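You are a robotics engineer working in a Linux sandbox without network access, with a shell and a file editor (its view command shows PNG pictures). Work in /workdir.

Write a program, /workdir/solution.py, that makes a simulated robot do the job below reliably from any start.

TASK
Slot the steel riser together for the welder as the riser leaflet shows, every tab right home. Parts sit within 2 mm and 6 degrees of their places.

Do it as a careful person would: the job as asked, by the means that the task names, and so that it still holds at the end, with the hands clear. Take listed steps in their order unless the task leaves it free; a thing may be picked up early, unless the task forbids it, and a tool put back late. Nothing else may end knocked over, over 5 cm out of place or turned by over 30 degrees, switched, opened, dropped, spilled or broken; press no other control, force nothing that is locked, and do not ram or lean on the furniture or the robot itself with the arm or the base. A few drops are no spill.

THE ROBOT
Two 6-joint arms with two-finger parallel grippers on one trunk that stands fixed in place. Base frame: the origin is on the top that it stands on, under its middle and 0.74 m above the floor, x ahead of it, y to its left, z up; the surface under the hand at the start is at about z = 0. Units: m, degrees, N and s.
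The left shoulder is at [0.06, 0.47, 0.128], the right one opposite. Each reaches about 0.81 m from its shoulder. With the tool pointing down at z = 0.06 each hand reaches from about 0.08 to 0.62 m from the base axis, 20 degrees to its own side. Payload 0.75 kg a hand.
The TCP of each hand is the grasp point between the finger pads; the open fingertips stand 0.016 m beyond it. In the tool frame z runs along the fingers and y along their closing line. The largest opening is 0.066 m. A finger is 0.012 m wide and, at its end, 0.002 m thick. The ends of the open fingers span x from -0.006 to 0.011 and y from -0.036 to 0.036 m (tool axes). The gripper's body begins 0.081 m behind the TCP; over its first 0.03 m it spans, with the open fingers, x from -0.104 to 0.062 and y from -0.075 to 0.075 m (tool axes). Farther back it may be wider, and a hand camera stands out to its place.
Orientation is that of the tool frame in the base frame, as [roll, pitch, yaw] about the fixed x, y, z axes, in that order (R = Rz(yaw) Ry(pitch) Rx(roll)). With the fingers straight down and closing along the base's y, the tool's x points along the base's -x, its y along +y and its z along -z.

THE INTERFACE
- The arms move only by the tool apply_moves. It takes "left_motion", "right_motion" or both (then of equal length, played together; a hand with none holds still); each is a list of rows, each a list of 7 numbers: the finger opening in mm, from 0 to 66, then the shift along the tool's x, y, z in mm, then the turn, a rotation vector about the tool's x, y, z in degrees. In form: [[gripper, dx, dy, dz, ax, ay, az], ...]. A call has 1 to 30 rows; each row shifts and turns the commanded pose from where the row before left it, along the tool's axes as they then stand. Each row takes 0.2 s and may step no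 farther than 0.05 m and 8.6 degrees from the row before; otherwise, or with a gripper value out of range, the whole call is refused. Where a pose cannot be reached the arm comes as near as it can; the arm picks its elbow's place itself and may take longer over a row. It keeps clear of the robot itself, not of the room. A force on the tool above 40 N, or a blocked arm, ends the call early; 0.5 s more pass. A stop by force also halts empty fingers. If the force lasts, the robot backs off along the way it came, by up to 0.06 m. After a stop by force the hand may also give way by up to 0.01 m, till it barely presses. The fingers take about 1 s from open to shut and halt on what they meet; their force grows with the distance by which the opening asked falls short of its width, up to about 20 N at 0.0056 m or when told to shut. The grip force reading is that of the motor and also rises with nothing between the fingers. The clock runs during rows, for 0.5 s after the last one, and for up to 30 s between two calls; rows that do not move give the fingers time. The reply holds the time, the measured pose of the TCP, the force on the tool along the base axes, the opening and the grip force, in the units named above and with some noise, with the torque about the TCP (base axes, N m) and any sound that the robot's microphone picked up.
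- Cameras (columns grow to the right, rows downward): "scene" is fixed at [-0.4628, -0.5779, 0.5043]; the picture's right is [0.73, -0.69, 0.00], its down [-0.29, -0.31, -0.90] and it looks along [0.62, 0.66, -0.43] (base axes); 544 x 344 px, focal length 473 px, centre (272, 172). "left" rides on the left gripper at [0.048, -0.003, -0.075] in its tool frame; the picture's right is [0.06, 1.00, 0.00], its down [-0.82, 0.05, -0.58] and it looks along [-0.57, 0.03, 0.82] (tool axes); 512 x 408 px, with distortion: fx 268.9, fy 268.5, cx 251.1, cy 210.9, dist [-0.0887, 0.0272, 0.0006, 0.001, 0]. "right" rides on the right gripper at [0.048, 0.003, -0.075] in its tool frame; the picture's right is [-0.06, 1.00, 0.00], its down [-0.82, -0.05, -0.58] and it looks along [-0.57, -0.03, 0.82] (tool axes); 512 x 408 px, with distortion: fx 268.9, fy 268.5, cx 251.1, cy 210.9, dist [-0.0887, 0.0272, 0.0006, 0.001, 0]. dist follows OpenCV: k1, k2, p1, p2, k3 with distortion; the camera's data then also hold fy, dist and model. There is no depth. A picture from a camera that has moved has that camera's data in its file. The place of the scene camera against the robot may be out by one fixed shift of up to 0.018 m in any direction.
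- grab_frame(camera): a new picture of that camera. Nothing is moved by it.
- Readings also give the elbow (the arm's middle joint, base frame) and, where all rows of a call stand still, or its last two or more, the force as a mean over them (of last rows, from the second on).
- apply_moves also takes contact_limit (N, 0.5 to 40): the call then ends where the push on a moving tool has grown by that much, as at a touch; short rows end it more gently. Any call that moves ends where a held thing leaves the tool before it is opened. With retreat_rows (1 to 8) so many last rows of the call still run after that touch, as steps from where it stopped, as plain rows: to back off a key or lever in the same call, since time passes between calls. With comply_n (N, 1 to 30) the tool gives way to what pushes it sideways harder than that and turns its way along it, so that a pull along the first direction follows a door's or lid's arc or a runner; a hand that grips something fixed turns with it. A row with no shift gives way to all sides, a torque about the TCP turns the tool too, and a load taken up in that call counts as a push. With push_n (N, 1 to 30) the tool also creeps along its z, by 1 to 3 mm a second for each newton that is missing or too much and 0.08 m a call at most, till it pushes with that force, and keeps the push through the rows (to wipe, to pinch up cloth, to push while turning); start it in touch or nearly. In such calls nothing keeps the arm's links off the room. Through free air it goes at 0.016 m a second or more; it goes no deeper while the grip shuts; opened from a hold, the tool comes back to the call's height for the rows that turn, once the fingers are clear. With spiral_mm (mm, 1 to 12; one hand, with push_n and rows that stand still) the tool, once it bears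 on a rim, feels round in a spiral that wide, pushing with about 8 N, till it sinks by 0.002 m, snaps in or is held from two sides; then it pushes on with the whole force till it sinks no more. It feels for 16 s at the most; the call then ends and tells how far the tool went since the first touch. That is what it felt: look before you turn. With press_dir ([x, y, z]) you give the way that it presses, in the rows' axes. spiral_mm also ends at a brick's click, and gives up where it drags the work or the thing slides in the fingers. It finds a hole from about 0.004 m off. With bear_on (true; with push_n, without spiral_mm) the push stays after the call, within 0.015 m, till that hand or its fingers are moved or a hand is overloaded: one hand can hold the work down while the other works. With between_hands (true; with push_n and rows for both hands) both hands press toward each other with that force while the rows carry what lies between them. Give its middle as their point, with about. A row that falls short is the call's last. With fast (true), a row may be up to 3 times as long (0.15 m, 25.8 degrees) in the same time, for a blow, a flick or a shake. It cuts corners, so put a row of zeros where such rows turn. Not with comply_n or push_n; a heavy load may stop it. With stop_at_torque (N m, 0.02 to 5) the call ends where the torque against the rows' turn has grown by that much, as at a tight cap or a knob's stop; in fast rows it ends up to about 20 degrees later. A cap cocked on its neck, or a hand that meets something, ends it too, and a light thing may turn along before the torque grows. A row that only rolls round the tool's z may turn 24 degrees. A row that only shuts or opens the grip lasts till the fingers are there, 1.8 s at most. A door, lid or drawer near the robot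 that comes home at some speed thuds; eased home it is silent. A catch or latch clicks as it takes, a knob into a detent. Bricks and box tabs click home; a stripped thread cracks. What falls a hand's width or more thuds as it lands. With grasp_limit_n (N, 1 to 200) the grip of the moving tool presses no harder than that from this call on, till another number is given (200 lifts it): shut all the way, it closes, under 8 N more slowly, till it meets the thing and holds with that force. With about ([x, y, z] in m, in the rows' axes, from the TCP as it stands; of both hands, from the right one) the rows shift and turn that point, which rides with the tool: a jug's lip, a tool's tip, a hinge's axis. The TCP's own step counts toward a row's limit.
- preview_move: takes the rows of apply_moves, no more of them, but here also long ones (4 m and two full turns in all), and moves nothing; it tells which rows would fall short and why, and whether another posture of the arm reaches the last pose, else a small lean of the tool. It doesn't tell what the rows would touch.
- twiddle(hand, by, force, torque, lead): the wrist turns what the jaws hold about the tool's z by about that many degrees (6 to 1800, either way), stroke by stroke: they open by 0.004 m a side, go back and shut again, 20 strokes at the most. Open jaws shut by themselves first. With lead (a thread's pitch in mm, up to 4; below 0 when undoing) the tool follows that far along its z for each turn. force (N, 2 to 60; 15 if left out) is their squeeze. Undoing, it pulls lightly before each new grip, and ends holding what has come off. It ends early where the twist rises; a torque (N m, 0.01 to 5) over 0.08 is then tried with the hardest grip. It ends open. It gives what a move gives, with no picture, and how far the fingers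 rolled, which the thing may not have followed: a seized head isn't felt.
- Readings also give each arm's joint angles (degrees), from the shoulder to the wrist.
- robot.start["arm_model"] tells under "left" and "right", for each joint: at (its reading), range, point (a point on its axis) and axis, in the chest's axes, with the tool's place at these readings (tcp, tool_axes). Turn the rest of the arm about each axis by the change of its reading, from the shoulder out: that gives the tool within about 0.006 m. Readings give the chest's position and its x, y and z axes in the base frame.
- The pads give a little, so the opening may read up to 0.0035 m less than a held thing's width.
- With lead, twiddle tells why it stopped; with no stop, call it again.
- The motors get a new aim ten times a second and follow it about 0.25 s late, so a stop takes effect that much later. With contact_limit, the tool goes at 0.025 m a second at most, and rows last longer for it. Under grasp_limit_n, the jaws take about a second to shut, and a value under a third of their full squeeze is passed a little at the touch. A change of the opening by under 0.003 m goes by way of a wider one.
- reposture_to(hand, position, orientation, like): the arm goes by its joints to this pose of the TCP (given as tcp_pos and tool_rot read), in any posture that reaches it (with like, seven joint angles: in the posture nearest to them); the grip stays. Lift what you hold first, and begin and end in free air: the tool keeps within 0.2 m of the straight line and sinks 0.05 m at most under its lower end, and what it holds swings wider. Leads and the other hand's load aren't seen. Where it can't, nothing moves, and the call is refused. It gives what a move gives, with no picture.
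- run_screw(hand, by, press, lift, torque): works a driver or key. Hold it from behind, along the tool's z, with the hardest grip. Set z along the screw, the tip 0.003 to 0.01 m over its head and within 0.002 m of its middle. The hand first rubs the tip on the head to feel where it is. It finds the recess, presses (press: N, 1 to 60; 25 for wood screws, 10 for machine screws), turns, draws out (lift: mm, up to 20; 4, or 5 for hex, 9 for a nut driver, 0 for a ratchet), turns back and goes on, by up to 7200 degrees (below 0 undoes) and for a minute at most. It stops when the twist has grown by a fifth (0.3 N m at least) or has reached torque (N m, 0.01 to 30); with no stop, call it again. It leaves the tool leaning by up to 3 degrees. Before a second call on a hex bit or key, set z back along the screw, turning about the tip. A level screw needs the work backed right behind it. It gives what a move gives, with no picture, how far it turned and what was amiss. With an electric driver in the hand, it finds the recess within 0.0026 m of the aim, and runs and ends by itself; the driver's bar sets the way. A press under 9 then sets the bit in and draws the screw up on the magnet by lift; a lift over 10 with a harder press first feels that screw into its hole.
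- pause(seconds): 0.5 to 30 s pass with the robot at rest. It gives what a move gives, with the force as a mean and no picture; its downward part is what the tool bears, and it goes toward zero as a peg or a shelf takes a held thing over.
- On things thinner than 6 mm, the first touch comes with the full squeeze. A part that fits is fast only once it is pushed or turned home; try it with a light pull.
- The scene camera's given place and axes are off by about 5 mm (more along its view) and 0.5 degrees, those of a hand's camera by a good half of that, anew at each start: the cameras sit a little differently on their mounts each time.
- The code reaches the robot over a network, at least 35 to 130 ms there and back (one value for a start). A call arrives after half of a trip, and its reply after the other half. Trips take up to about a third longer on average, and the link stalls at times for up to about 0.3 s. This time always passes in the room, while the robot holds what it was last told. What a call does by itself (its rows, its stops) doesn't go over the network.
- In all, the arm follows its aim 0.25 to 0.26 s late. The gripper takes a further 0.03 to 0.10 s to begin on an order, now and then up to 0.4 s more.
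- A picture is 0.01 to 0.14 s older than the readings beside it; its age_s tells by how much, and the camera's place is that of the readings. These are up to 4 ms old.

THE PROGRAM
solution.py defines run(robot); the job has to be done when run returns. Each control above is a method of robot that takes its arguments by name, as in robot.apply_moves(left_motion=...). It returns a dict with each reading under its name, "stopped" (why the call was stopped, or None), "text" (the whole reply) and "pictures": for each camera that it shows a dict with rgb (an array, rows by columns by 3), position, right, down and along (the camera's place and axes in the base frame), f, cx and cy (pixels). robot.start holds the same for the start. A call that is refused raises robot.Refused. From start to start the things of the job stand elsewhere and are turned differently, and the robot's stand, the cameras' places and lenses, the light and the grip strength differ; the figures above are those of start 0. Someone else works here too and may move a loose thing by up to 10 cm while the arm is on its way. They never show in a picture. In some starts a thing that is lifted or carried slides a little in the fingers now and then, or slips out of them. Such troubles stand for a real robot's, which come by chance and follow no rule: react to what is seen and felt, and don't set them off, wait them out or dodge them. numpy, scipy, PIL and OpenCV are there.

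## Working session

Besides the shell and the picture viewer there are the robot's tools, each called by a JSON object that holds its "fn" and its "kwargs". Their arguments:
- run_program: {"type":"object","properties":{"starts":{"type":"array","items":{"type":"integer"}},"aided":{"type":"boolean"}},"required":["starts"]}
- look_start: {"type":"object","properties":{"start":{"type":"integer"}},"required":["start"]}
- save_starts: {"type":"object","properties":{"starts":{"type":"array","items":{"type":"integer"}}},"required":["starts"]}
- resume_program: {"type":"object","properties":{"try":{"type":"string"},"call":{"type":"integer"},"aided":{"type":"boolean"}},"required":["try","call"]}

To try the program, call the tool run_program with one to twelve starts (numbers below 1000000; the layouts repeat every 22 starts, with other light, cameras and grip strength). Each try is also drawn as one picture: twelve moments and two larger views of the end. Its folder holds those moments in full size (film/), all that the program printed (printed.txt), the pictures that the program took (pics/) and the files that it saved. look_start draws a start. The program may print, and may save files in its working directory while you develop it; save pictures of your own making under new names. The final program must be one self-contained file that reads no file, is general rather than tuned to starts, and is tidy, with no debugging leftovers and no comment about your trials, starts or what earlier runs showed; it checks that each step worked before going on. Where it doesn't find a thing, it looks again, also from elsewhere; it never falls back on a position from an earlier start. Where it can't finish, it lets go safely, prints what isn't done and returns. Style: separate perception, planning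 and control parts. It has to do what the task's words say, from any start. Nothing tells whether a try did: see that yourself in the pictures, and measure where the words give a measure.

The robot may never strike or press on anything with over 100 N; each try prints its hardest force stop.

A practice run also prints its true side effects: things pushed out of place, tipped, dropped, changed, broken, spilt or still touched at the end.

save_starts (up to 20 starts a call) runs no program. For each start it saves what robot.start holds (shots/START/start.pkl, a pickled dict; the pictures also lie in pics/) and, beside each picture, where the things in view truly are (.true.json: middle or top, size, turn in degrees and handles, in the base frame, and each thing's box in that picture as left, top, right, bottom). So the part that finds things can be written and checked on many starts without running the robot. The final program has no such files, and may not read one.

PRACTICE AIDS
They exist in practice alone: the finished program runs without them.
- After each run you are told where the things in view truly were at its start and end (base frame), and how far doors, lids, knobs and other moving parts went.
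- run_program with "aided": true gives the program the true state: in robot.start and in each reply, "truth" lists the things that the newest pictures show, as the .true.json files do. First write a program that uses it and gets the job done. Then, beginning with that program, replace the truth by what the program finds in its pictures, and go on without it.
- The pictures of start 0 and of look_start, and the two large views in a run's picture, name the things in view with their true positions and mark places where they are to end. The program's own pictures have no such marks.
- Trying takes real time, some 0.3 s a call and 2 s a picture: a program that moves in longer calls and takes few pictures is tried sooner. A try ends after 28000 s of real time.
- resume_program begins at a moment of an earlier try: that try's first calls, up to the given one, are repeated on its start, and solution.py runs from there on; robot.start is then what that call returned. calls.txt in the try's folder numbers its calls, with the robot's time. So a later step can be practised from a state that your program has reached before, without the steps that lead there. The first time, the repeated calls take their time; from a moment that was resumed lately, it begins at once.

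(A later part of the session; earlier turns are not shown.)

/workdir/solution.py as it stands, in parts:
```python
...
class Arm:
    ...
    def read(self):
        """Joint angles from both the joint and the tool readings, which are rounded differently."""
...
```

```bash
cd /workdir && cat src/i_job.py
```

```text
# ======================================================================================
# Control: the job.
# ======================================================================================

# A look is a place (x, distance from the middle toward the arm's own side), a yaw toward the middle and a pitch;
# then, if not the usual ones, the camera's distance and the degrees by which the place is off its axis.
FIRST_LOOKS = ((140, 40, 90, 10, 330, 5), (140, 80, 50, 0, 330, 5), (100, 0, 110, -10, 330, 5), (200, 120, 70, 10, 330, 5))
SURVEY_LOOKS = ((150, 250, 90, 5), (230, 160, 20, 0), (230, 310, 20, 0), (60, 290, 90, 5), (40, 160, 110, 0))
SECOND_LOOKS = ((130, 60, 60, -5), (130, 230, 20, -10), (270, 220, 70, 0), (170, 330, -20, 0), (20, 210, 150, -10))
# Looks without their place: at the bare sole plate, at where something was last seen (two rounds), at the finished work.
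CALIBRATION_LOOKS = ((90, 5, 200, 5), (90, -25, 220, 10), (30, 0, 210, 15), (150, 0, 210, 15))
NEAR_LOOKS = (((90, 0), (20, -5), (150, -5), (-30, 10)), ((55, -20), (120, -20), (0, 15), (90, 20)))
LAST_LOOKS = ((65, -35, 280, 8), (115, -35, 280, 8))
# The middles of the patches in which the bench is searched closely.
PATCHES = np.array([(x, side * y, 0.0) for y in (70, 210, 340) for x in (250, 130, 10) for side in (1, -1)])
# Where a hand waits (x, distance from the middle, height, yaw toward the middle).
RESTS = ((170, 260, 230, 90), (230, 360, 250, 30), (110, 300, 300, 160), (250, 420, 330, 0))
# How many steps in a row may pass without another part going home.
PATIENCE = 14


class Job:
    def __init__(self, robot):
        self.link = Link(robot)
        self.arms = self.link.arms
        self.bench = Bench()
        self.planner = Planner(self.bench, self.arms)
        self.calibration = Calibration([arm.model for arm in self.arms])
        self.surveyed = self.inspected = False
        self.doubted = []  # the kinds whose parts seemed out of reach and were looked for afresh

    # Getting about

    def reach(self, arm, goal):
        """Go to a pose if there is a way."""
        arm.drift = np.eye(4)
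        route = self.planner.route(arm, goal)
        if route is not None:
            arm.follow(route)
        return route is not None

    def rests(self, arm):
        poses = [hand_pose((x, y * arm.sign, z), -yaw * arm.sign) for x, y, z, yaw in RESTS]
        return [(at, q) for at, q in zip(poses, map(arm.joints_for, poses)) if q is not None]

    def park(self, *arms):
        for arm in arms:
            any(self.reach(arm, at) for at, _ in self.rests(arm))

    def go(self, arm, goal, then=()):
        """Go to a pose, with the other arm making way for it and for the poses that are to follow."""
        other, room = self.planner.other(arm), self.planner.hands(arm, [goal, *then], OPEN)
        if self.planner.keeps_off(other, other.q, room, 15) and self.reach(arm, goal):
            return
        for at, q in self.rests(other):
            if self.planner.keeps_off(other, q, room, 25) and self.planner.route(arm, goal, [q]) and self.reach(other, at) and self.reach(arm, goal):
                return
        self.planner.setbacks.append((arm, arm.joints_for(goal)))
        raise Trouble(f"the {arm.side} hand has no way to its goal")

    def slide(self, arm, goal):
        """Go straight to a pose nearby."""
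        joints = self.planner.line(arm, arm.q, goal)
        if joints is None:
            raise Trouble(f"the {arm.side} arm cannot reach far enough")
        arm.follow(joints, True)

    def withdraw(self, arm):
        """Lift the held part clear, or draw the empty fingers back."""
        if arm.held is None:
            arm.creep(arm.tool @ shift(0, 0, -18), 6)
            self.slide(arm, arm.tool @ shift(0, 0, -30))
        else:
            arm.creep(shift(0, 0, 15) @ arm.tool, 5)
            self.slide(arm, shift(0, 0, self.planner.hover_height(arm, arm.tool)) @ arm.tool)

    # Finding things

    def turn_to(self, arm, x, y, yaw, pitch, distance=290, below=12):
        """Aim a hand's camera at a place on the bench, with the fingers out of its way, if it can get there."""
        arm.opening = OPEN
        return self.reach(arm, aimed(arm, np.array([x, y * arm.sign, 0]), -yaw * arm.sign, pitch, distance, below))

    @staticmethod
    def looks_at(arm, point, sides):
        return [(point[0], point[1] * arm.sign, *side) for side in sides]

    def views_from(self, arm, looks):
        for look in looks:
            if self.turn_to(arm, *look):
                yield arm.picture()

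    def calibrate(self, arm, view):
        """Improve the arms' models by a view of the sole plate; whether the view shows that plate."""
        if self.bench.sole is None and not self.bench.find_sole(view):
            return False
        earlier = sum(record[0] is arm.model for record in self.calibration.records)
        fit = register(view, [self.bench.sole], [], (75, 24, 15, 9)[min(earlier, 3)])
        share, count = fit.agreement()
        if share < 0.45 or count < 100:
            return False
        self.calibration.add(arm.model, arm.q, inv(self.bench.sole.pose) @ view.pose, fit.doubt(view))
        self.calibration.solve(self.bench.sole)
        return True

    def survey(self):
        """Calibrate both arms on the sole plate, and find everything on the bench."""
        for arm in self.arms:
            arm.unfold()
            self.park(arm)
        shots = []
        for arm in self.arms:
            first = next((view for view in self.views_from(arm, FIRST_LOOKS) if self.calibrate(arm, view)), None)
            if first is None:
                raise Impasse(f"the {arm.side} hand's camera does not find the sole plate")
            shots.append((arm, arm.q, first))
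            for view in self.views_from(arm, self.looks_at(arm, self.bench.sole.pose[:3, 3], CALIBRATION_LOOKS)):
                self.calibrate(arm, view)
            for view in self.views_from(arm, SURVEY_LOOKS):
                self.calibrate(arm, view)
                shots.append((arm, arm.q, view))
            self.park(arm)
        for arm, q, view in shots:
            view.pose = arm.model.camera(q)[0]
        self.bench.take_stock([view for _, _, view in shots])
        self.surveyed = True

    def tour(self, looks):
        """Views from some looks for each arm, as far as the free hands can get there."""
        views = []
        for arm, own in zip(self.arms, looks):
            if own and arm.held is None:
                self.park(self.planner.other(arm))
                views += self.views_from(arm, own)
        return views

    def round_at(self, centre, sides):
        return centre, [self.looks_at(arm, centre, sides) * int(arm.sign * centre[1] > -100) for arm in self.arms]

    def rounds(self):
        """The rounds of a search: where things were last seen, then all over the bench, the second time patch by patch."""
        wide = [(None, [looks] * 2) for looks in (SECOND_LOOKS, SURVEY_LOOKS)]
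        for centre, looks in [self.round_at(patch, NEAR_LOOKS[0]) for patch in PATCHES] if self.bench.searches else wide:
            while self.bench.leads:
                lead = self.bench.leads.pop()
                yield from (self.round_at(lead, sides) for sides in NEAR_LOOKS)
            yield centre, looks

    def search(self):
        """Look for all that is missing."""
        for centre, looks in self.rounds():
            views = [] if self.bench.complete() else self.tour(looks)
            if views:
                self.bench.take_stock(views, centre)
        self.bench.astray.clear()
        self.bench.searches += 1

    def look(self, arms, base, part, hints=()):
        """Measure a part and what holds it, and the hands against them."""
        views, bodies = [arm.picture() for arm in arms], self.bench.bodies()
        pads = None if arms[0].held is None else inv(arms[0].grip) @ PADS
        before = [body.pose for body in bodies]
        for body, share in zip((base, part), self.bench.examine(views, base, part, pads, hints)):
            if share < 0.4:
                set_poses(bodies, before)
                raise Astray(body)
        for arm, view in zip(arms, views):
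            arm.seen_from(view)

    def inspect(self):
        """Look the work over twice with both hands, and count as lost any part that is amiss both times."""
        findings = []
        for side in LAST_LOOKS:
            arms = [arm for arm in self.arms if self.turn_to(arm, *self.looks_at(arm, self.bench.sole.pose[:3, 3], [side])[0])]
            findings.append(self.bench.amiss([arm.picture() for arm in arms]) if arms else [])
        for part in findings[0]:
            if part in findings[1]:
                self.bench.lose(part)
        self.inspected = self.bench.next_kind() is None

    # Moving parts

    def pick(self, plan):
        arm, part, grasp = plan.arm, plan.part, plan.grasp
        part.pose = part.pose @ turn("z", plan.spin)
        tool = part.pose @ grasp.tool
        arm.opening = grasp.opening
        self.go(arm, tool @ shift(0, 0, -Planner.LOOK_BACK), [tool, shift(0, 0, 50) @ tool])
        for back, step, tolerance in ((grasp.stand_off(part.kind) + 10, 12, 1.5), (0, 5, 0.8)):
            self.look([arm], part.base or part, part, [part.pose] * (part.base is self.bench.sole))
            arm.creep(part.pose @ grasp.tool @ shift(0, 0, -back), step, tolerance)
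        if np.hypot(*arm.miss(part.pose @ grasp.tool)[:2]) > 3.5:
            raise Trouble(f"the {arm.side} hand does not get to the {part.name}")
        arm.take(part, grasp)
        if part.kind.thin and 2.5 < lean(part.pose) < 12:
            self.straighten(arm)
        self.withdraw(arm)

    @staticmethod
    def straighten(arm):
        """Stand a held plate upright in its slot, where it would jam if it were drawn out askew."""
        foot = arm.held.pose @ shift(0, 0, -5)
        arm.creep(pose(foot[:3, 3]) @ turn("z", heading(foot)) @ shift(0, 0, 5) @ inv(arm.grip), 3, 0.9)

    def seated(self, plan):
        return self.bench.place_of(plan.part.kind, plan.base, plan.seat) @ turn("z", plan.turn)

    def over_seat(self, plan, height, inward=0.0):
        """The tool pose that holds the part at some height over its seat."""
        at = self.seated(plan)
        aside = inward * unit(plan.base.pose[:3, 3] - at[:3, 3]) if plan.base is self.bench.sole else 0
        return pose(height * UP + aside) @ at @ inv(plan.arm.grip)

    def bring_over(self, plan):
        plan.arm.drift, kind = np.eye(4), plan.part.kind
        low = self.over_seat(plan, 0, kind.inward)
        self.go(plan.arm, shift(0, 0, self.planner.hover_height(plan.arm, low, kind.gates[0] + 22)) @ low, [low])

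    def watch(self, plan, hints=()):
        """Measure the part against the work from both hands; how high it is over its seat."""
        self.look([plan.arm, self.planner.other(plan.arm)], plan.base, plan.part, hints)
        return self.bench.off_seat(plan.part, plan.base, plan.seat)[1]

    def lower(self, plan, height, feeling):
        """Lower the part to a height over its seat, if need be feeling for the way in; whether it got there."""
        arm, hints = plan.arm, [self.seated(plan)] * (height < 0)
        for _ in range(3):
            arm.sink(self.over_seat(plan, height), 2.6 if height < 0 else 3.0)
            above = self.watch(plan, hints)
            arm.ease()
            if above < max(height + 4, 2.5):
                return True
            if min(abs(above - gate) for gate in plan.part.kind.gates) < 3:
                if not feeling:
                    break
                feeling = False
                arm.feel()
                self.watch(plan, hints)
        return False

    def insert(self, plan, feeling):
        """Bring the held part down into its seat, lining it up over each gate; whether it got home."""
        arm, kind = plan.arm, plan.part.kind
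        arm.creep(self.over_seat(plan, kind.gates[0] + 14, kind.inward), 7, 2.5)
        self.watch(plan)
        for gate in kind.gates:
            if not self.lower(plan, gate + 3.5, feeling):
                return False
            for _ in range(2):
                aside, _, angle = arm.miss(self.over_seat(plan, 0))
                if aside > 1.3 or angle > 1.5:
                    arm.creep(self.over_seat(plan, gate + 3), 3, 0.7)
                    self.watch(plan)
        return self.lower(plan, -1.5, feeling)

    def let_go(self, plan):
        plan.part.base = None if plan.base is TABLE else plan.base
        plan.arm.release()
        self.withdraw(plan.arm)

    def set_down(self, plan):
        """Lower the held part till the table bears it. A plate that is let go aslant has to be looked for again."""
        self.bring_over(plan)
        plan.arm.creep(self.over_seat(plan, 12), 7, 2.5)
        plan.arm.sink(self.over_seat(plan, 3))
        plan.arm.sink(self.over_seat(plan, -4), 2.0, 3.5)
        plan.arm.ease()
        self.let_go(plan)
        plan.part.pose = self.seated(plan)
        if not plan.part.kind.round and abs(wrap(lean(plan.seat), 90)) > 5:
            self.bench.lose(plan.part)

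    def place(self, plan):
        """Put the held part into its seat under the other hand's eye, and check that it stays home."""
        part, watcher = plan.part, self.planner.other(plan.arm)
        watcher.opening = OPEN
        self.bring_over(plan)
        if not any(self.reach(watcher, post) for margin in (20, 10) for post in self.planner.posts(plan, margin)[:12]):
            raise Trouble("the other hand finds no place to watch from")
        self.watch(plan)
        if not any(self.insert(plan, feeling) for feeling in (False, True)):
            raise Trouble(f"the {part.name} does not go home")
        self.let_go(plan)
        self.watch(plan, [self.seated(plan)])
        if not self.bench.is_home(part, plan.base, plan.seat):
            raise Trouble(f"the {part.name} is not home")
        if plan.base is self.bench.sole:
            part.seat = plan.seat
            self.planner.setbacks.clear()

    def carry_out(self, plan):
        if plan.arm.held is None:
            self.pick(plan)
        (self.set_down if plan.base is TABLE else self.place)(plan)

    # The course of the job

    def advance(self):
        """Take the next step that the job needs."""
        bench, kind = self.bench, self.bench.next_kind()
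        if not self.surveyed:
            self.survey()
        elif not bench.complete() and bench.searches < (1 if bench.spare(kind) else 2):
            self.search()
        elif kind is None:
            self.inspect()
        elif not bench.spare(kind):
            raise Impasse(f"no {kind.name} is to be found")
        else:
            plan = self.planner.next_step(kind)
            if plan is not None:
                self.carry_out(plan)
            elif any(arm.held for arm in self.arms) or kind in self.doubted:
                raise Impasse(f"no {kind.name} can be brought to its seat")
            else:
                self.doubted.append(kind)
                for part in bench.spare(kind):
                    bench.lose(part)

    def regroup(self, trouble):
        """After a step that failed: see what the hands still hold, learn from it, and take them clear."""
        self.link.act("pause", seconds=1.0)
        slipped = [arm for arm in self.arms if arm.let_slip()]
        if not slipped:
            self.planner.setbacks += [(arm, arm.q) for arm in self.arms]
            if isinstance(trouble, Astray) and all(arm.held is not trouble.body for arm in self.arms):
                self.bench.lose(trouble.body)
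        for arm in slipped:
            self.bench.lose(arm.held)
            arm.held = None
        for arm in self.arms:
            arm.fumbles += 1
            with contextlib.suppress(Trouble):
                arm.ease()
                if arm.tool[2, 3] < Planner.CRUISE:
                    self.withdraw(arm)

    def attempt(self, step, *arguments):
        try:
            step(*arguments)
        except Trouble as trouble:
            self.regroup(trouble)

    def wind_up(self):
        """Put down whatever is still held, take the hands clear, and tell what is not done."""
        for arm, planning in itertools.product(self.arms, (self.planner.to_rack, self.planner.lay_aside, self.planner.lay_aside)):
            plan = arm.held and planning(arm.held)
            if plan:
                self.attempt(self.carry_out, plan)
        for arm in self.arms:
            self.attempt(self.park, arm)
        undone = [kind.name for kind in LEAFLET_ORDER for _ in self.bench.empty_seats(kind)]
        print(f"Not fitted: {', '.join(undone)}." if undone else "All parts of the riser are home.")

    def run(self):
        most, idle = 0, 0
        try:
            while not self.inspected:
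                self.attempt(self.advance)
                home = sum(part.seat is not None for part in self.bench.parts)
                most, idle = max(most, home), 0 if home > most else idle + 1
                if idle > PATIENCE:
                    raise Impasse("too many steps in a row have failed")
        except Impasse as impasse:
            print(f"Giving up: {impasse}.")
        finally:
            self.wind_up()


def run(robot):
    Job(robot).run()
```

```bash
cd /workdir && rm -rf src_047 && cp -r src src_047 && cat src/*.py exlib4.py > solution.py && python -c "import ast;ast.parse(open('solution.py').read())" && cat show.sh && cat r11.py
```

```text
#!/bin/bash
# usage: show.sh run [pattern] : short log
grep -h "${2:-DROP\|TRUTH\|IMPASSE\|STOCK\|PICK\|TROUBLE\|STOP\|SETDOWN\|Trace\|END}" runs/$1/ex.txt | cut -c1-${W:-190}
from q9 import *
np.set_printoptions(legacy='1.25')
R=Replay('runs/044_start138'); b,views,c=stock_of(R,2)
T=[t for v in views for t in R.pics[v.index]['truth'] if 'top' in t['name']][0]; p=np.array(T['centre'])*1000+[10,0,0]; print(T)
for v in views: v.discount(b.bodies(),b.bodies())
starts=b.tumbles(TOPS,views,spots(6,c,110))
for at in starts:
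    part=Part(TOPS,at); m=part.middle
    snap(views, [part], moves_about(pose(part.middle), (6, 2), (6, 2), (4, 4), 0, 0, (6, 3)), 3, b.scenery())
    print(m.round(),round(lean(at)),'%.2f %d'%b.settle_on(views,part,sigma=FALLEN),'%.2f'%b.novelty(part,views),part.middle.round(),round(lean(part.pose)))
mont([crop(v,p,70,3) for v in views[:8]],'v/a.png',4,1)
```

{"fn": "run_program", "kwargs": {"starts": [151,152,153,154,155,156,157,158,159,160,161,162], "aided": true}}

```text
start 151: the program ran to its end; ended at 1088 s after 948 calls; force stops 1, the hardest at 47 N; side effects: none; picture: runs/048_start151/film.png
truly, at the start (base frame, m): cheek plate middle [0.189, 0.351, 0.045], turned -27.0 degrees; cross web middle [0.148, 0.269, 0.04], turned -27.0 degrees; tabbed gusset middle [0.132, -0.113, 0.034], turned 0.0 degrees; short bush middle [0.098, -0.317, 0.011], turned -165.0 degrees; cheek plate middle [0.168, 0.31, 0.045], turned -27.0 degrees; cross web middle [0.127, 0.228, 0.04], turned -27.0 degrees; tabbed gusset middle [0.132, -0.159, 0.034], turned 0.0 degrees; short bush middle [0.032, -0.339, 0.011], turned 0.0 degrees; slotted top plate middle [0.196, -0.159, 0.021], turned -90.0 degrees; tall boss middle [0.238, -0.336, 0.014], turned 59.0 degrees; brass pilot middle [0.242, -0.014, 0.02], turned 92.0 degrees; riser leaflet middle [0.397, 0.086, 0.133], turned -94.0 degrees; slotted sole plate middle [0.13, 0.05, 0.006], turned -90.0 degrees; plate rack middle [0.158, 0.289, 0.008], turned -117.0 degrees; bush rack middle [0.13, -0.175, 0.009], turned -90.0 degrees
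truly, at the end (base frame, m): cheek plate middle [0.147, 0.05, 0.041], turned -90.0 degrees; cross web middle [0.13, 0.08, 0.036], turned 0.0 degrees; tabbed gusset middle [0.094, 0.05, 0.03], turned -180.0 degrees; short bush middle [0.13, -0.024, 0.013], turned -158.0 degrees; cheek plate middle [0.113, 0.05, 0.041], turned 90.0 degrees; cross web middle [0.13, 0.02, 0.036], turned 0.0 degrees; tabbed gusset middle [0.166, 0.05, 0.03], turned 0.0 degrees; short bush middle [0.13, 0.124, 0.013], turned -156.0 degrees; slotted top plate middle [0.13, 0.051, 0.076], turned -90.0 degrees; tall boss middle [0.13, 0.05, 0.086], turned 90.0 degrees; brass pilot middle [0.13, 0.05, 0.109], turned 86.0 degrees; plate rack middle [0.158, 0.289, 0.008], turned -117.0 degrees; bush rack middle [0.13, -0.175, 0.009], turned -90.0 degrees; slotted sole plate middle [0.13, 0.05, 0.006], turned -90.0 degrees; blue heel post middle [0.328, -0.438, 0.027], turned -90.0 degrees; riser leaflet middle [0.397, 0.086, 0.133], turned -94.0 degrees
All parts of the riser are home.

start 152: the program ran to its end; ended at 785 s after 712 calls; force stops 0; side effects: none; picture: runs/048_start152/film.png
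truly, at the start (base frame, m): cheek plate middle [0.131, 0.329, 0.045], turned 13.0 degrees; cross web middle [0.152, 0.239, 0.04], turned 13.0 degrees; tabbed gusset middle [0.132, -0.113, 0.034], turned 0.0 degrees; short bush middle [-0.013, -0.297, 0.011], turned -175.0 degrees; cheek plate middle [0.142, 0.284, 0.045], turned 13.0 degrees; cross web middle [0.163, 0.194, 0.04], turned 13.0 degrees; tabbed gusset middle [0.132, -0.159, 0.034], turned 0.0 degrees; short bush middle [-0.003, -0.213, 0.011], turned -102.0 degrees; slotted top plate middle [0.196, -0.159, 0.021], turned -90.0 degrees; tall boss middle [0.193, -0.372, 0.014], turned 141.0 degrees; brass pilot middle [-0.001, -0.132, 0.009], turned -93.0 degrees; riser leaflet middle [0.415, -0.005, 0.133], turned -104.0 degrees; plate rack middle [0.147, 0.261, 0.008], turned -77.0 degrees; bush rack middle [0.13, -0.175, 0.009], turned -90.0 degrees; slotted sole plate middle [0.13, 0.05, 0.006], turned -90.0 degrees; blue heel post middle [0.328, -0.438, 0.027], turned -90.0 degrees
truly, at the end (base frame, m): cheek plate middle [0.147, 0.05, 0.041], turned -90.0 degrees; cross web middle [0.13, 0.02, 0.036], turned 0.0 degrees; tabbed gusset middle [0.094, 0.05, 0.03], turned -180.0 degrees; short bush middle [0.13, -0.024, 0.013], turned 150.0 degrees; cheek plate middle [0.113, 0.05, 0.041], turned -90.0 degrees; cross web middle [0.13, 0.08, 0.036], turned 0.0 degrees; tabbed gusset middle [0.166, 0.05, 0.03], turned 0.0 degrees; short bush middle [0.13, 0.124, 0.013], turned -123.0 degrees; slotted top plate middle [0.13, 0.05, 0.076], turned -90.0 degrees; tall boss middle [0.13, 0.05, 0.086], turned -171.0 degrees; brass pilot middle [0.131, 0.05, 0.109], turned -125.0 degrees; plate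 rack middle [0.146, 0.263, 0.008], turned -77.0 degrees; bush rack middle [0.13, -0.176, 0.009], turned -90.0 degrees; black rest button middle [0.274, -0.438, 0.023], turned -90.0 degrees; slotted sole plate middle [0.13, 0.05, 0.006], turned -90.0 degrees; blue heel post middle [0.328, -0.438, 0.027], turned -90.0 degrees
All parts of the riser are home.

start 153: the program ran to its end; ended at 872 s after 761 calls; force stops 0; side effects: none; picture: runs/048_start153/film.png
truly, at the start (base frame, m): cheek plate middle [0.09, 0.34, 0.045], turned 21.0 degrees; cross web middle [0.123, 0.254, 0.04], turned 21.0 degrees; tabbed gusset middle [0.112, -0.093, 0.034], turned 1.0 degrees; cheek plate middle [0.106, 0.297, 0.045], turned 21.0 degrees; cross web middle [0.139, 0.211, 0.04], turned 21.0 degrees; tabbed gusset middle [0.113, -0.139, 0.034], turned 1.0 degrees; short bush middle [-0.011, -0.266, 0.011], turned -119.0 degrees; slotted top plate middle [0.177, -0.138, 0.021], turned -89.0 degrees; tall boss middle [-0.028, -0.205, 0.014], turned 51.0 degrees; brass pilot middle [0.115, -0.322, 0.02], turned 129.0 degrees; riser leaflet middle [0.391, 0.067, 0.133], turned -87.0 degrees; slotted sole plate middle [0.13, 0.05, 0.006], turned -90.0 degrees; plate rack middle [0.115, 0.275, 0.008], turned -69.0 degrees; bush rack middle [0.112, -0.155, 0.009], turned -89.0 degrees; red guide post middle [0.436, -0.438, 0.043], turned -90.0 degrees
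truly, at the end (base frame, m): cheek plate middle [0.113, 0.05, 0.041], turned -90.0 degrees; cross web middle [0.13, 0.08, 0.036], turned 0.0 degrees; tabbed gusset middle [0.094, 0.05, 0.03], turned 180.0 degrees; short bush middle [0.13, 0.124, 0.013], turned -139.0 degrees; cheek plate middle [0.147, 0.05, 0.041], turned 90.0 degrees; cross web middle [0.13, 0.02, 0.036], turned 0.0 degrees; tabbed gusset middle [0.166, 0.05, 0.03], turned 0.0 degrees; short bush middle [0.13, -0.024, 0.013], turned 121.0 degrees; slotted top plate middle [0.13, 0.05, 0.076], turned -90.0 degrees; tall boss middle [0.13, 0.05, 0.086], turned 28.0 degrees; brass pilot middle [0.131, 0.05, 0.109], turned 146.0 degrees; plate rack middle [0.114, 0.276, 0.008], turned -68.0 degrees; bush rack middle [0.112, -0.155, 0.009], turned -89.0 degrees; slotted sole plate middle [0.13, 0.05, 0.006], turned -90.0 degrees; riser leaflet middle [0.391, 0.067, 0.133], turned -87.0 degrees; post rack middle [0.355, -0.492, 0.01], turned -90.0 degrees
All parts of the riser are home.

start 154: the program ran to its end; ended at 877 s after 732 calls; force stops 0; side effects: none; picture: runs/048_start154/film.png
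truly, at the start (base frame, m): cheek plate middle [0.107, 0.336, 0.045], turned 20.0 degrees; cross web middle [0.138, 0.25, 0.04], turned 20.0 degrees; tabbed gusset middle [0.132, -0.113, 0.034], turned 0.0 degrees; short bush middle [-0.005, -0.214, 0.011], turned 165.0 degrees; cheek plate middle [0.122, 0.293, 0.045], turned 20.0 degrees; cross web middle [0.154, 0.206, 0.04], turned 20.0 degrees; tabbed gusset middle [0.132, -0.159, 0.034], turned 0.0 degrees; short bush middle [-0.013, -0.124, 0.011], turned 166.0 degrees; slotted top plate middle [0.196, -0.159, 0.021], turned -90.0 degrees; tall boss middle [0.316, -0.312, 0.014], turned 169.0 degrees; brass pilot middle [0.264, -0.102, 0.02], turned 85.0 degrees; riser leaflet middle [0.402, -0.012, 0.133], turned -94.0 degrees; plate rack middle [0.13, 0.271, 0.008], turned -70.0 degrees; bush rack middle [0.13, -0.175, 0.009], turned -90.0 degrees; slotted sole plate middle [0.13, 0.05, 0.006], turned -90.0 degrees; blue heel post middle [0.328, -0.438, 0.027], turned -90.0 degrees
truly, at the end (base frame, m): cheek plate middle [0.147, 0.05, 0.041], turned 90.0 degrees; cross web middle [0.13, 0.02, 0.036], turned 0.0 degrees; tabbed gusset middle [0.094, 0.05, 0.03], turned -180.0 degrees; short bush middle [0.13, -0.024, 0.013], turned 132.0 degrees; cheek plate middle [0.113, 0.05, 0.041], turned 90.0 degrees; cross web middle [0.13, 0.08, 0.036], turned 0.0 degrees; tabbed gusset middle [0.166, 0.05, 0.03], turned 0.0 degrees; short bush middle [0.13, 0.124, 0.013], turned 138.0 degrees; slotted top plate middle [0.131, 0.051, 0.076], turned -90.0 degrees; tall boss middle [0.13, 0.051, 0.086], turned -137.0 degrees; brass pilot middle [0.13, 0.051, 0.109], turned 95.0 degrees; plate rack middle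 [0.13, 0.274, 0.008], turned -70.0 degrees; bush rack middle [0.13, -0.176, 0.009], turned -90.0 degrees; black rest button middle [0.274, -0.438, 0.023], turned -90.0 degrees; slotted sole plate middle [0.13, 0.05, 0.006], turned -90.0 degrees; blue heel post middle [0.328, -0.438, 0.027], turned -90.0 degrees
All parts of the riser are home.

start 155: the program ran to its end; ended at 778 s after 756 calls; force stops 0; side effects: none; picture: runs/048_start155/film.png
truly, at the start (base frame, m): cheek plate middle [0.141, 0.346, 0.045], turned -23.0 degrees; cross web middle [0.105, 0.262, 0.04], turned -23.0 degrees; tabbed gusset middle [0.125, -0.109, 0.034], turned -3.0 degrees; short bush middle [0.352, -0.298, 0.011], turned -31.0 degrees; cheek plate middle [0.123, 0.304, 0.045], turned -23.0 degrees; cross web middle [0.086, 0.22, 0.04], turned -23.0 degrees; tabbed gusset middle [0.122, -0.155, 0.034], turned -3.0 degrees; short bush middle [0.168, -0.375, 0.011], turned 123.0 degrees; slotted top plate middle [0.186, -0.158, 0.021], turned -93.0 degrees; tall boss middle [-0.023, -0.172, 0.014], turned 29.0 degrees; brass pilot middle [0.253, 0.117, 0.02], turned -179.0 degrees; red guide post middle [0.436, -0.438, 0.043], turned -90.0 degrees; blue heel post middle [0.382, -0.492, 0.027], turned -90.0 degrees; red guide post middle [0.436, -0.546, 0.043], turned -90.0 degrees; blue heel post middle [0.328, -0.438, 0.027], turned -90.0 degrees; black rest button middle [0.328, -0.492, 0.023], turned -90.0 degrees
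truly, at the end (base frame, m): cheek plate middle [0.113, 0.05, 0.041], turned -90.0 degrees; cross web middle [0.13, 0.08, 0.036], turned 0.0 degrees; tabbed gusset middle [0.094, 0.05, 0.03], turned -180.0 degrees; short bush middle [0.13, -0.024, 0.013], turned 21.0 degrees; cheek plate middle [0.147, 0.05, 0.041], turned -90.0 degrees; cross web middle [0.13, 0.02, 0.036], turned 0.0 degrees; tabbed gusset middle [0.166, 0.05, 0.03], turned 0.0 degrees; short bush middle [0.13, 0.124, 0.013], turned 26.0 degrees; slotted top plate middle [0.131, 0.05, 0.076], turned -90.0 degrees; tall boss middle [0.131, 0.05, 0.086], turned 11.0 degrees; brass pilot middle [0.131, 0.049, 0.109], turned 85.0 degrees; plate rack middle [0.114, 0.284, 0.008], turned -113.0 degrees; bush rack middle [0.12, -0.171, 0.009], turned -93.0 degrees; black rest button middle [0.274, -0.438, 0.023], turned -90.0 degrees; riser leaflet middle [0.381, 0.091, 0.133], turned -90.0 degrees; slotted sole plate middle [0.13, 0.05, 0.006], turned -90.0 degrees
All parts of the riser are home.

start 156: the program ran to its end; ended at 825 s after 751 calls; force stops 0; side effects: none; picture: runs/048_start156/film.png
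truly, at the start (base frame, m): cheek plate middle [0.161, 0.358, 0.045], turned 14.0 degrees; cross web middle [0.184, 0.268, 0.04], turned 14.0 degrees; tabbed gusset middle [0.132, -0.113, 0.034], turned 0.0 degrees; short bush middle [0.024, 0.133, 0.011], turned -25.0 degrees; cheek plate middle [0.173, 0.313, 0.045], turned 14.0 degrees; cross web middle [0.195, 0.224, 0.04], turned 14.0 degrees; tabbed gusset middle [0.132, -0.159, 0.034], turned 0.0 degrees; short bush middle [0.014, -0.345, 0.011], turned 115.0 degrees; slotted top plate middle [0.196, -0.159, 0.021], turned -90.0 degrees; tall boss middle [0.138, -0.339, 0.014], turned -160.0 degrees; brass pilot middle [0.343, -0.337, 0.02], turned 166.0 degrees; riser leaflet middle [0.378, 0.092, 0.133], turned -90.0 degrees; slotted sole plate middle [0.13, 0.05, 0.006], turned -90.0 degrees; plate rack middle [0.178, 0.291, 0.008], turned -76.0 degrees; bush rack middle [0.13, -0.175, 0.009], turned -90.0 degrees; blue heel post middle [0.328, -0.438, 0.027], turned -90.0 degrees
truly, at the end (base frame, m): cheek plate middle [0.147, 0.05, 0.041], turned -90.0 degrees; cross web middle [0.13, 0.02, 0.036], turned 0.0 degrees; tabbed gusset middle [0.094, 0.05, 0.03], turned -180.0 degrees; short bush middle [0.13, 0.124, 0.013], turned -5.0 degrees; cheek plate middle [0.113, 0.05, 0.041], turned -90.0 degrees; cross web middle [0.13, 0.08, 0.036], turned 0.0 degrees; tabbed gusset middle [0.166, 0.05, 0.03], turned 0.0 degrees; short bush middle [0.13, -0.024, 0.013], turned 4.0 degrees; slotted top plate middle [0.13, 0.05, 0.076], turned -90.0 degrees; tall boss middle [0.13, 0.05, 0.086], turned -139.0 degrees; brass pilot middle [0.13, 0.05, 0.109], turned -128.0 degrees; plate rack middle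 [0.178, 0.292, 0.008], turned -76.0 degrees; bush rack middle [0.13, -0.176, 0.009], turned -90.0 degrees; black rest button middle [0.274, -0.438, 0.023], turned -90.0 degrees; riser leaflet middle [0.378, 0.092, 0.133], turned -90.0 degrees; slotted sole plate middle [0.13, 0.05, 0.006], turned -90.0 degrees
All parts of the riser are home.

start 157: the program ran to its end; ended at 813 s after 705 calls; force stops 0; side effects: none; picture: runs/048_start157/film.png
truly, at the start (base frame, m): cheek plate middle [0.189, 0.338, 0.045], turned -6.0 degrees; cross web middle [0.179, 0.247, 0.04], turned -6.0 degrees; tabbed gusset middle [0.113, -0.12, 0.034], turned 4.0 degrees; short bush middle [0.23, 0.076, 0.011], turned 144.0 degrees; cheek plate middle [0.184, 0.292, 0.045], turned -6.0 degrees; cross web middle [0.174, 0.201, 0.04], turned -6.0 degrees; tabbed gusset middle [0.116, -0.166, 0.034], turned 4.0 degrees; short bush middle [0.169, -0.252, 0.016], turned 14.0 degrees; slotted top plate middle [0.18, -0.162, 0.021], turned -86.0 degrees; tall boss middle [0.243, -0.027, 0.014], turned 3.0 degrees; brass pilot middle [0.258, -0.071, 0.02], turned 147.0 degrees; riser leaflet middle [0.395, 0.061, 0.133], turned -87.0 degrees; plate rack middle [0.181, 0.27, 0.008], turned -96.0 degrees; slotted sole plate middle [0.13, 0.05, 0.006], turned -90.0 degrees; bush rack middle [0.115, -0.182, 0.009], turned -86.0 degrees; red guide post middle [0.436, -0.438, 0.043], turned -90.0 degrees
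truly, at the end (base frame, m): cheek plate middle [0.147, 0.05, 0.041], turned -90.0 degrees; cross web middle [0.13, 0.02, 0.036], turned 0.0 degrees; tabbed gusset middle [0.094, 0.05, 0.03], turned -180.0 degrees; short bush middle [0.13, 0.124, 0.013], turned 132.0 degrees; cheek plate middle [0.113, 0.05, 0.041], turned -90.0 degrees; cross web middle [0.13, 0.08, 0.036], turned 0.0 degrees; tabbed gusset middle [0.166, 0.05, 0.03], turned 0.0 degrees; short bush middle [0.13, -0.024, 0.013], turned -16.0 degrees; slotted top plate middle [0.13, 0.05, 0.076], turned -90.0 degrees; tall boss middle [0.13, 0.05, 0.086], turned -2.0 degrees; brass pilot middle [0.13, 0.051, 0.109], turned 169.0 degrees; plate rack middle [0.181, 0.273, 0.008], turned -96.0 degrees; bush rack middle [0.115, -0.183, 0.009], turned -86.0 degrees; slotted sole plate middle [0.13, 0.05, 0.006], turned -90.0 degrees; riser leaflet middle [0.395, 0.061, 0.133], turned -87.0 degrees; post rack middle [0.355, -0.492, 0.01], turned -90.0 degrees
All parts of the riser are home.

start 158: the program ran to its end; ended at 857 s after 724 calls; force stops 0; side effects: none; picture: runs/048_start158/film.png
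truly, at the start (base frame, m): cheek plate middle [0.14, 0.34, 0.045], turned 12.0 degrees; cross web middle [0.159, 0.25, 0.04], turned 12.0 degrees; tabbed gusset middle [0.102, -0.111, 0.034], turned 1.0 degrees; short bush middle [0.018, 0.219, 0.011], turned -52.0 degrees; cheek plate middle [0.149, 0.295, 0.045], turned 12.0 degrees; cross web middle [0.168, 0.205, 0.04], turned 12.0 degrees; tabbed gusset middle [0.103, -0.157, 0.034], turned 1.0 degrees; short bush middle [-0.001, -0.294, 0.011], turned 71.0 degrees; slotted top plate middle [0.167, -0.157, 0.021], turned -89.0 degrees; tall boss middle [0.24, -0.186, 0.014], turned -67.0 degrees; brass pilot middle [0.236, 0.027, 0.02], turned 151.0 degrees; riser leaflet middle [0.386, 0.017, 0.133], turned -92.0 degrees; slotted sole plate middle [0.13, 0.05, 0.006], turned -90.0 degrees; plate rack middle [0.154, 0.272, 0.008], turned -78.0 degrees; bush rack middle [0.101, -0.174, 0.009], turned -89.0 degrees
truly, at the end (base frame, m): cheek plate middle [0.113, 0.05, 0.041], turned -90.0 degrees; cross web middle [0.13, 0.08, 0.036], turned 0.0 degrees; tabbed gusset middle [0.094, 0.05, 0.03], turned -180.0 degrees; short bush middle [0.13, 0.124, 0.013], turned -31.0 degrees; cheek plate middle [0.147, 0.05, 0.041], turned -90.0 degrees; cross web middle [0.13, 0.02, 0.036], turned 0.0 degrees; tabbed gusset middle [0.166, 0.05, 0.03], turned 0.0 degrees; short bush middle [0.13, -0.024, 0.013], turned 42.0 degrees; slotted top plate middle [0.13, 0.05, 0.076], turned -90.0 degrees; tall boss middle [0.13, 0.05, 0.086], turned -48.0 degrees; brass pilot middle [0.13, 0.05, 0.109], turned 140.0 degrees; plate rack middle [0.154, 0.274, 0.008], turned -78.0 degrees; bush rack middle [0.101, -0.174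, 0.009], turned -89.0 degrees; black rest button middle [0.274, -0.438, 0.023], turned -90.0 degrees; slotted sole plate middle [0.13, 0.05, 0.006], turned -90.0 degrees; blue heel post middle [0.328, -0.438, 0.027], turned -90.0 degrees
All parts of the riser are home.

start 159: the program ran to its end; ended at 801 s after 708 calls; force stops 0; side effects: none; picture: runs/048_start159/film.png
truly, at the start (base frame, m): cheek plate middle [0.165, 0.355, 0.045], turned 11.0 degrees; cross web middle [0.182, 0.264, 0.04], turned 11.0 degrees; tabbed gusset middle [0.132, -0.113, 0.034], turned 0.0 degrees; short bush middle [-0.002, -0.174, 0.011], turned -91.0 degrees; cheek plate middle [0.173, 0.31, 0.045], turned 11.0 degrees; cross web middle [0.191, 0.219, 0.04], turned 11.0 degrees; tabbed gusset middle [0.132, -0.159, 0.034], turned 0.0 degrees; slotted top plate middle [0.196, -0.159, 0.021], turned -90.0 degrees; tall boss middle [0.175, -0.321, 0.014], turned -50.0 degrees; brass pilot middle [0.192, -0.253, 0.025], turned -156.0 degrees; riser leaflet middle [0.394, 0.075, 0.133], turned -94.0 degrees; slotted sole plate middle [0.13, 0.05, 0.006], turned -90.0 degrees; plate rack middle [0.178, 0.287, 0.008], turned -79.0 degrees; bush rack middle [0.13, -0.175, 0.009], turned -90.0 degrees; blue heel post middle [0.328, -0.438, 0.027], turned -90.0 degrees; black rest button middle [0.274, -0.438, 0.023], turned -90.0 degrees
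truly, at the end (base frame, m): cheek plate middle [0.113, 0.05, 0.041], turned -90.0 degrees; cross web middle [0.13, 0.02, 0.036], turned 0.0 degrees; tabbed gusset middle [0.094, 0.05, 0.03], turned -180.0 degrees; short bush middle [0.13, 0.124, 0.013], turned -106.0 degrees; cheek plate middle [0.147, 0.05, 0.041], turned -90.0 degrees; cross web middle [0.13, 0.08, 0.036], turned 0.0 degrees; tabbed gusset middle [0.166, 0.05, 0.03], turned 0.0 degrees; short bush middle [0.13, -0.024, 0.013], turned 53.0 degrees; slotted top plate middle [0.13, 0.051, 0.076], turned -90.0 degrees; tall boss middle [0.13, 0.05, 0.086], turned -2.0 degrees; brass pilot middle [0.13, 0.051, 0.109], turned -155.0 degrees; plate rack middle [0.177, 0.289, 0.008], turned -79.0 degrees; bush rack middle [0.13, -0.175, 0.009], turned -90.0 degrees; black rest button middle [0.274, -0.438, 0.023], turned -90.0 degrees; slotted sole plate middle [0.13, 0.05, 0.006], turned -90.0 degrees; blue heel post middle [0.328, -0.438, 0.027], turned -90.0 degrees
All parts of the riser are home.

start 160: the program ran to its end; ended at 846 s after 706 calls; force stops 0; side effects: none; picture: runs/048_start160/film.png
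truly, at the start (base frame, m): cheek plate middle [0.125, 0.291, 0.045], turned -7.0 degrees; cross web middle [0.113, 0.2, 0.04], turned -7.0 degrees; tabbed gusset middle [0.102, -0.147, 0.034], turned 3.0 degrees; short bush middle [-0.035, -0.249, 0.011], turned 129.0 degrees; cheek plate middle [0.119, 0.246, 0.045], turned -7.0 degrees; cross web middle [0.107, 0.154, 0.04], turned -7.0 degrees; tabbed gusset middle [0.104, -0.193, 0.034], turned 3.0 degrees; short bush middle [0.343, -0.348, 0.011], turned -54.0 degrees; slotted top plate middle [0.168, -0.19, 0.021], turned -87.0 degrees; tall boss middle [0.223, -0.342, 0.014], turned -49.0 degrees; brass pilot middle [0.237, -0.106, 0.02], turned 142.0 degrees; riser leaflet middle [0.372, -0.001, 0.133], turned -91.0 degrees; slotted sole plate middle [0.13, 0.0, 0.006], turned -90.0 degrees; plate rack middle [0.116, 0.223, 0.008], turned -97.0 degrees; bush rack middle [0.103, -0.209, 0.009], turned -87.0 degrees; blue heel post middle [0.328, -0.488, 0.027], turned -90.0 degrees
truly, at the end (base frame, m): cheek plate middle [0.113, 0.0, 0.041], turned -90.0 degrees; cross web middle [0.13, -0.03, 0.036], turned 0.0 degrees; tabbed gusset middle [0.094, 0.0, 0.03], turned -179.0 degrees; short bush middle [0.13, -0.074, 0.013], turned 98.0 degrees; cheek plate middle [0.147, 0.0, 0.041], turned -90.0 degrees; cross web middle [0.13, 0.03, 0.036], turned 0.0 degrees; tabbed gusset middle [0.166, 0.0, 0.03], turned 0.0 degrees; short bush middle [0.13, 0.074, 0.013], turned 2.0 degrees; slotted top plate middle [0.13, 0.0, 0.076], turned -90.0 degrees; tall boss middle [0.131, 0.001, 0.086], turned -9.0 degrees; brass pilot middle [0.131, 0.0, 0.109], turned 146.0 degrees; plate rack middle [0.116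, 0.225, 0.008], turned -98.0 degrees; bush rack middle [0.103, -0.209, 0.009], turned -87.0 degrees; black rest button middle [0.274, -0.488, 0.023], turned -90.0 degrees; slotted sole plate middle [0.13, 0.0, 0.006], turned -90.0 degrees; blue heel post middle [0.328, -0.488, 0.027], turned -90.0 degrees
All parts of the riser are home.

start 161: the program ran to its end; ended at 882 s after 805 calls; force stops 0; side effects: none; picture: runs/048_start161/film.png
truly, at the start (base frame, m): cheek plate middle [0.171, 0.334, 0.045], turned -8.0 degrees; cross web middle [0.158, 0.243, 0.04], turned -8.0 degrees; tabbed gusset middle [0.132, -0.113, 0.034], turned 0.0 degrees; short bush middle [-0.015, -0.3, 0.011], turned -6.0 degrees; cheek plate middle [0.165, 0.288, 0.045], turned -8.0 degrees; cross web middle [0.152, 0.197, 0.04], turned -8.0 degrees; tabbed gusset middle [0.132, -0.159, 0.034], turned 0.0 degrees; short bush middle [-0.018, -0.17, 0.011], turned -158.0 degrees; slotted top plate middle [0.196, -0.159, 0.021], turned -90.0 degrees; tall boss middle [0.169, -0.296, 0.015], turned 180.0 degrees; brass pilot middle [0.075, -0.342, 0.02], turned 153.0 degrees; riser leaflet middle [0.362, 0.073, 0.133], turned -93.0 degrees; slotted sole plate middle [0.13, 0.05, 0.006], turned -90.0 degrees; plate rack middle [0.161, 0.266, 0.008], turned -98.0 degrees; bush rack middle [0.13, -0.175, 0.009], turned -90.0 degrees; blue heel post middle [0.328, -0.438, 0.027], turned -90.0 degrees
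truly, at the end (base frame, m): cheek plate middle [0.147, 0.05, 0.041], turned -90.0 degrees; cross web middle [0.13, 0.08, 0.036], turned 0.0 degrees; tabbed gusset middle [0.094, 0.05, 0.03], turned -180.0 degrees; short bush middle [0.13, -0.024, 0.013], turned -38.0 degrees; cheek plate middle [0.113, 0.05, 0.041], turned -90.0 degrees; cross web middle [0.13, 0.02, 0.036], turned 0.0 degrees; tabbed gusset middle [0.166, 0.05, 0.03], turned 0.0 degrees; short bush middle [0.13, 0.124, 0.013], turned -167.0 degrees; slotted top plate middle [0.13, 0.05, 0.076], turned -91.0 degrees; tall boss middle [0.13, 0.05, 0.086], turned -30.0 degrees; brass pilot middle [0.13, 0.051, 0.109], turned -60.0 degrees; plate rack middle [0.161, 0.268, 0.008], turned -99.0 degrees; bush rack middle [0.13, -0.175, 0.009], turned -90.0 degrees; riser leaflet middle [0.362, 0.073, 0.133], turned -93.0 degrees; slotted sole plate middle [0.13, 0.05, 0.006], turned -90.0 degrees
All parts of the riser are home.

start 162: the program ran to its end; ended at 961 s after 773 calls; force stops 0; side effects: none; picture: runs/048_start162/film.png
truly, at the start (base frame, m): cheek plate middle [0.115, 0.322, 0.045], turned 9.0 degrees; cross web middle [0.129, 0.231, 0.04], turned 9.0 degrees; tabbed gusset middle [0.113, -0.112, 0.034], turned -1.0 degrees; short bush middle [0.191, -0.354, 0.011], turned 157.0 degrees; cheek plate middle [0.122, 0.277, 0.045], turned 9.0 degrees; cross web middle [0.136, 0.186, 0.04], turned 9.0 degrees; tabbed gusset middle [0.113, -0.158, 0.034], turned -1.0 degrees; short bush middle [-0.016, -0.238, 0.011], turned -170.0 degrees; slotted top plate middle [0.177, -0.159, 0.021], turned -91.0 degrees; tall boss middle [0.224, -0.044,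 0.014], turned -160.0 degrees; brass pilot middle [0.31, -0.307, 0.02], turned 145.0 degrees; riser leaflet middle [0.378, 0.094, 0.133], turned -96.0 degrees; bush rack middle [0.11, -0.174, 0.009], turned -91.0 degrees; slotted sole plate middle [0.13, 0.05, 0.006], turned -90.0 degrees; plate rack middle [0.125, 0.254, 0.008], turned -81.0 degrees; black rest button middle [0.274, -0.438, 0.023], turned -90.0 degrees
truly, at the end (base frame, m): cheek plate middle [0.113, 0.05, 0.041], turned -90.0 degrees; cross web middle [0.13, 0.08, 0.036], turned 0.0 degrees; tabbed gusset middle [0.094, 0.05, 0.03], turned -180.0 degrees; short bush middle [0.13, -0.024, 0.013], turned -164.0 degrees; cheek plate middle [0.147, 0.05, 0.041], turned -90.0 degrees; cross web middle [0.13, 0.02, 0.036], turned 0.0 degrees; tabbed gusset middle [0.166, 0.05, 0.03], turned 0.0 degrees; short bush middle [0.13, 0.124, 0.013], turned 131.0 degrees; slotted top plate middle [0.13, 0.051, 0.076], turned -90.0 degrees; tall boss middle [0.13, 0.051, 0.086], turned 160.0 degrees; brass pilot middle [0.131, 0.051, 0.109], turned -164.0 degrees; plate rack middle [0.125, 0.256, 0.008], turned -82.0 degrees; bush rack middle [0.11, -0.174, 0.009], turned -91.0 degrees; black rest button middle [0.274, -0.438, 0.023], turned -90.0 degrees; riser leaflet middle [0.378, 0.094, 0.133], turned -96.0 degrees; slotted sole plate middle [0.13, 0.05, 0.006], turned -90.0 degrees
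All parts of the riser are home.
```

```bash
cd /workdir; for s in 151 152 153 154 155 156 157 158 159 160 161 162; do echo "== $s"; W=170 ./show.sh 048_start$s "TROUBLE\|STOP\|SETDOWN\|Trace\|END\|FEEL\|SOUND\|STOCK [1-9]"; done
```

```text
== 151
STOP [346s #318] apply_moves stopped in row 7 (left hand): the held thing left the tool; the commanded pose is now the measured one ["left joints allow a turn about the t
TROUBLE [348s #318] the left arm was stopped: stopped in row 7 (left hand): the held thing left the tool; the commanded pose is now the measured one
STOCK 1 [365s #328] 4 views [202.7 320.8 153.5] found [(' plate', [193.0, 348.0, 15.0], 0, False)] missing [] cpu 20
STOP [402s #349] apply_moves stopped in row 8 (left hand): the held thing left the tool; the commanded pose is now the measured one ["left joints allow a turn about the t
TROUBLE [404s #349] the left arm was stopped: stopped in row 8 (left hand): the held thing left the tool; the commanded pose is now the measured one
STOCK 2 [422s #359] 4 views [210.3 294.2 162.9] found [(' plate', [205.0, 371.0, 19.0], 90, False)] missing [] cpu 19
STOP [451s #371] apply_moves stopped in row 1 (left hand): the force on the tool passed its limit at 47 N (the readings are from after the stop); the commanded pose is no
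TROUBLE [452s #371] the left arm was stopped: stopped in row 1 (left hand): the force on the tool passed its limit at 47 N (the readings are from after the stop); the com
SETDOWN [561s #469] [  5.3 155.4   3. ] 90.0
STOP [860s #768] apply_moves stopped in row 1 (right hand): the held thing left the tool; the commanded pose is now the measured one ["right joints allow a turn about the
TROUBLE [861s #768] the right arm was stopped: stopped in row 1 (right hand): the held thing left the tool; the commanded pose is now the measured one
STOCK 3 [881s #782] 4 views [ 195.5 -162.9   35.4] found [(' plate', [196.0, -163.0, 17.0], 1, False)] missing [] cpu 25
END [1088s #948] real 1983
== 152
END [785s #712] real 1667
== 153
TROUBLE [112s #55] the short bush is not where it was
STOCK 1 [132s #69] 4 views [  -2.4 -266.2   11.1] found [('t bush', [-17.0, -365.0, 9.0], 0, False)] missing [] cpu 3
END [872s #761] real 1808
== 154
TROUBLE [149s #104] the short bush is not where it was
STOCK 1 [175s #122] 4 views [ -13.4 -124.8   11.5] found [('t bush', [-16.0, -209.0, 10.0], 0, False)] missing [] cpu 16
END [877s #732] real 1797
== 155
END [778s #756] real 1816
== 156
END [825s #751] real 1781
== 157
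END [813s #705] real 1684
== 158
END [857s #724] real 1712
== 159
END [801s #708] real 1773
== 160
END [846s #706] real 1687
== 161
STOP [653s #607] apply_moves None ["right hand out of reach, approached as far as the arm can: row 1 (row 1: the arm would meet the robot's body; short by 0.005 m and 0.0
STOP [654s #608] apply_moves None ["right hand out of reach, approached as far as the arm can: row 1 (row 1: the arm would meet the robot's body; short by 0.011 m and 0.0
STOP [654s #609] apply_moves None ["right hand out of reach, approached as far as the arm can: row 1 (row 1: the arm would meet the robot's body; short by 0.016 m and 1.0
TROUBLE [655s #609] the right arm was stopped: out of reach
SETDOWN [693s #644] [ 292.8 -197.7   15. ] 90.0
END [882s #805] real 1783
== 162
STOP [439s #364] apply_moves stopped in row 19 (left hand): the held thing left the tool; the commanded pose is now the measured one ["left joints allow a turn about the 
TROUBLE [444s #364] the left arm was stopped: stopped in row 19 (left hand): the held thing left the tool; the commanded pose is now the measured one
STOCK 1 [485s #386] 7 views [143.   48.9 140.3] found [(' plate', [145.0, 53.0, 24.0], 0, False)] missing [] cpu 29
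END [961s #773] real 1830
```

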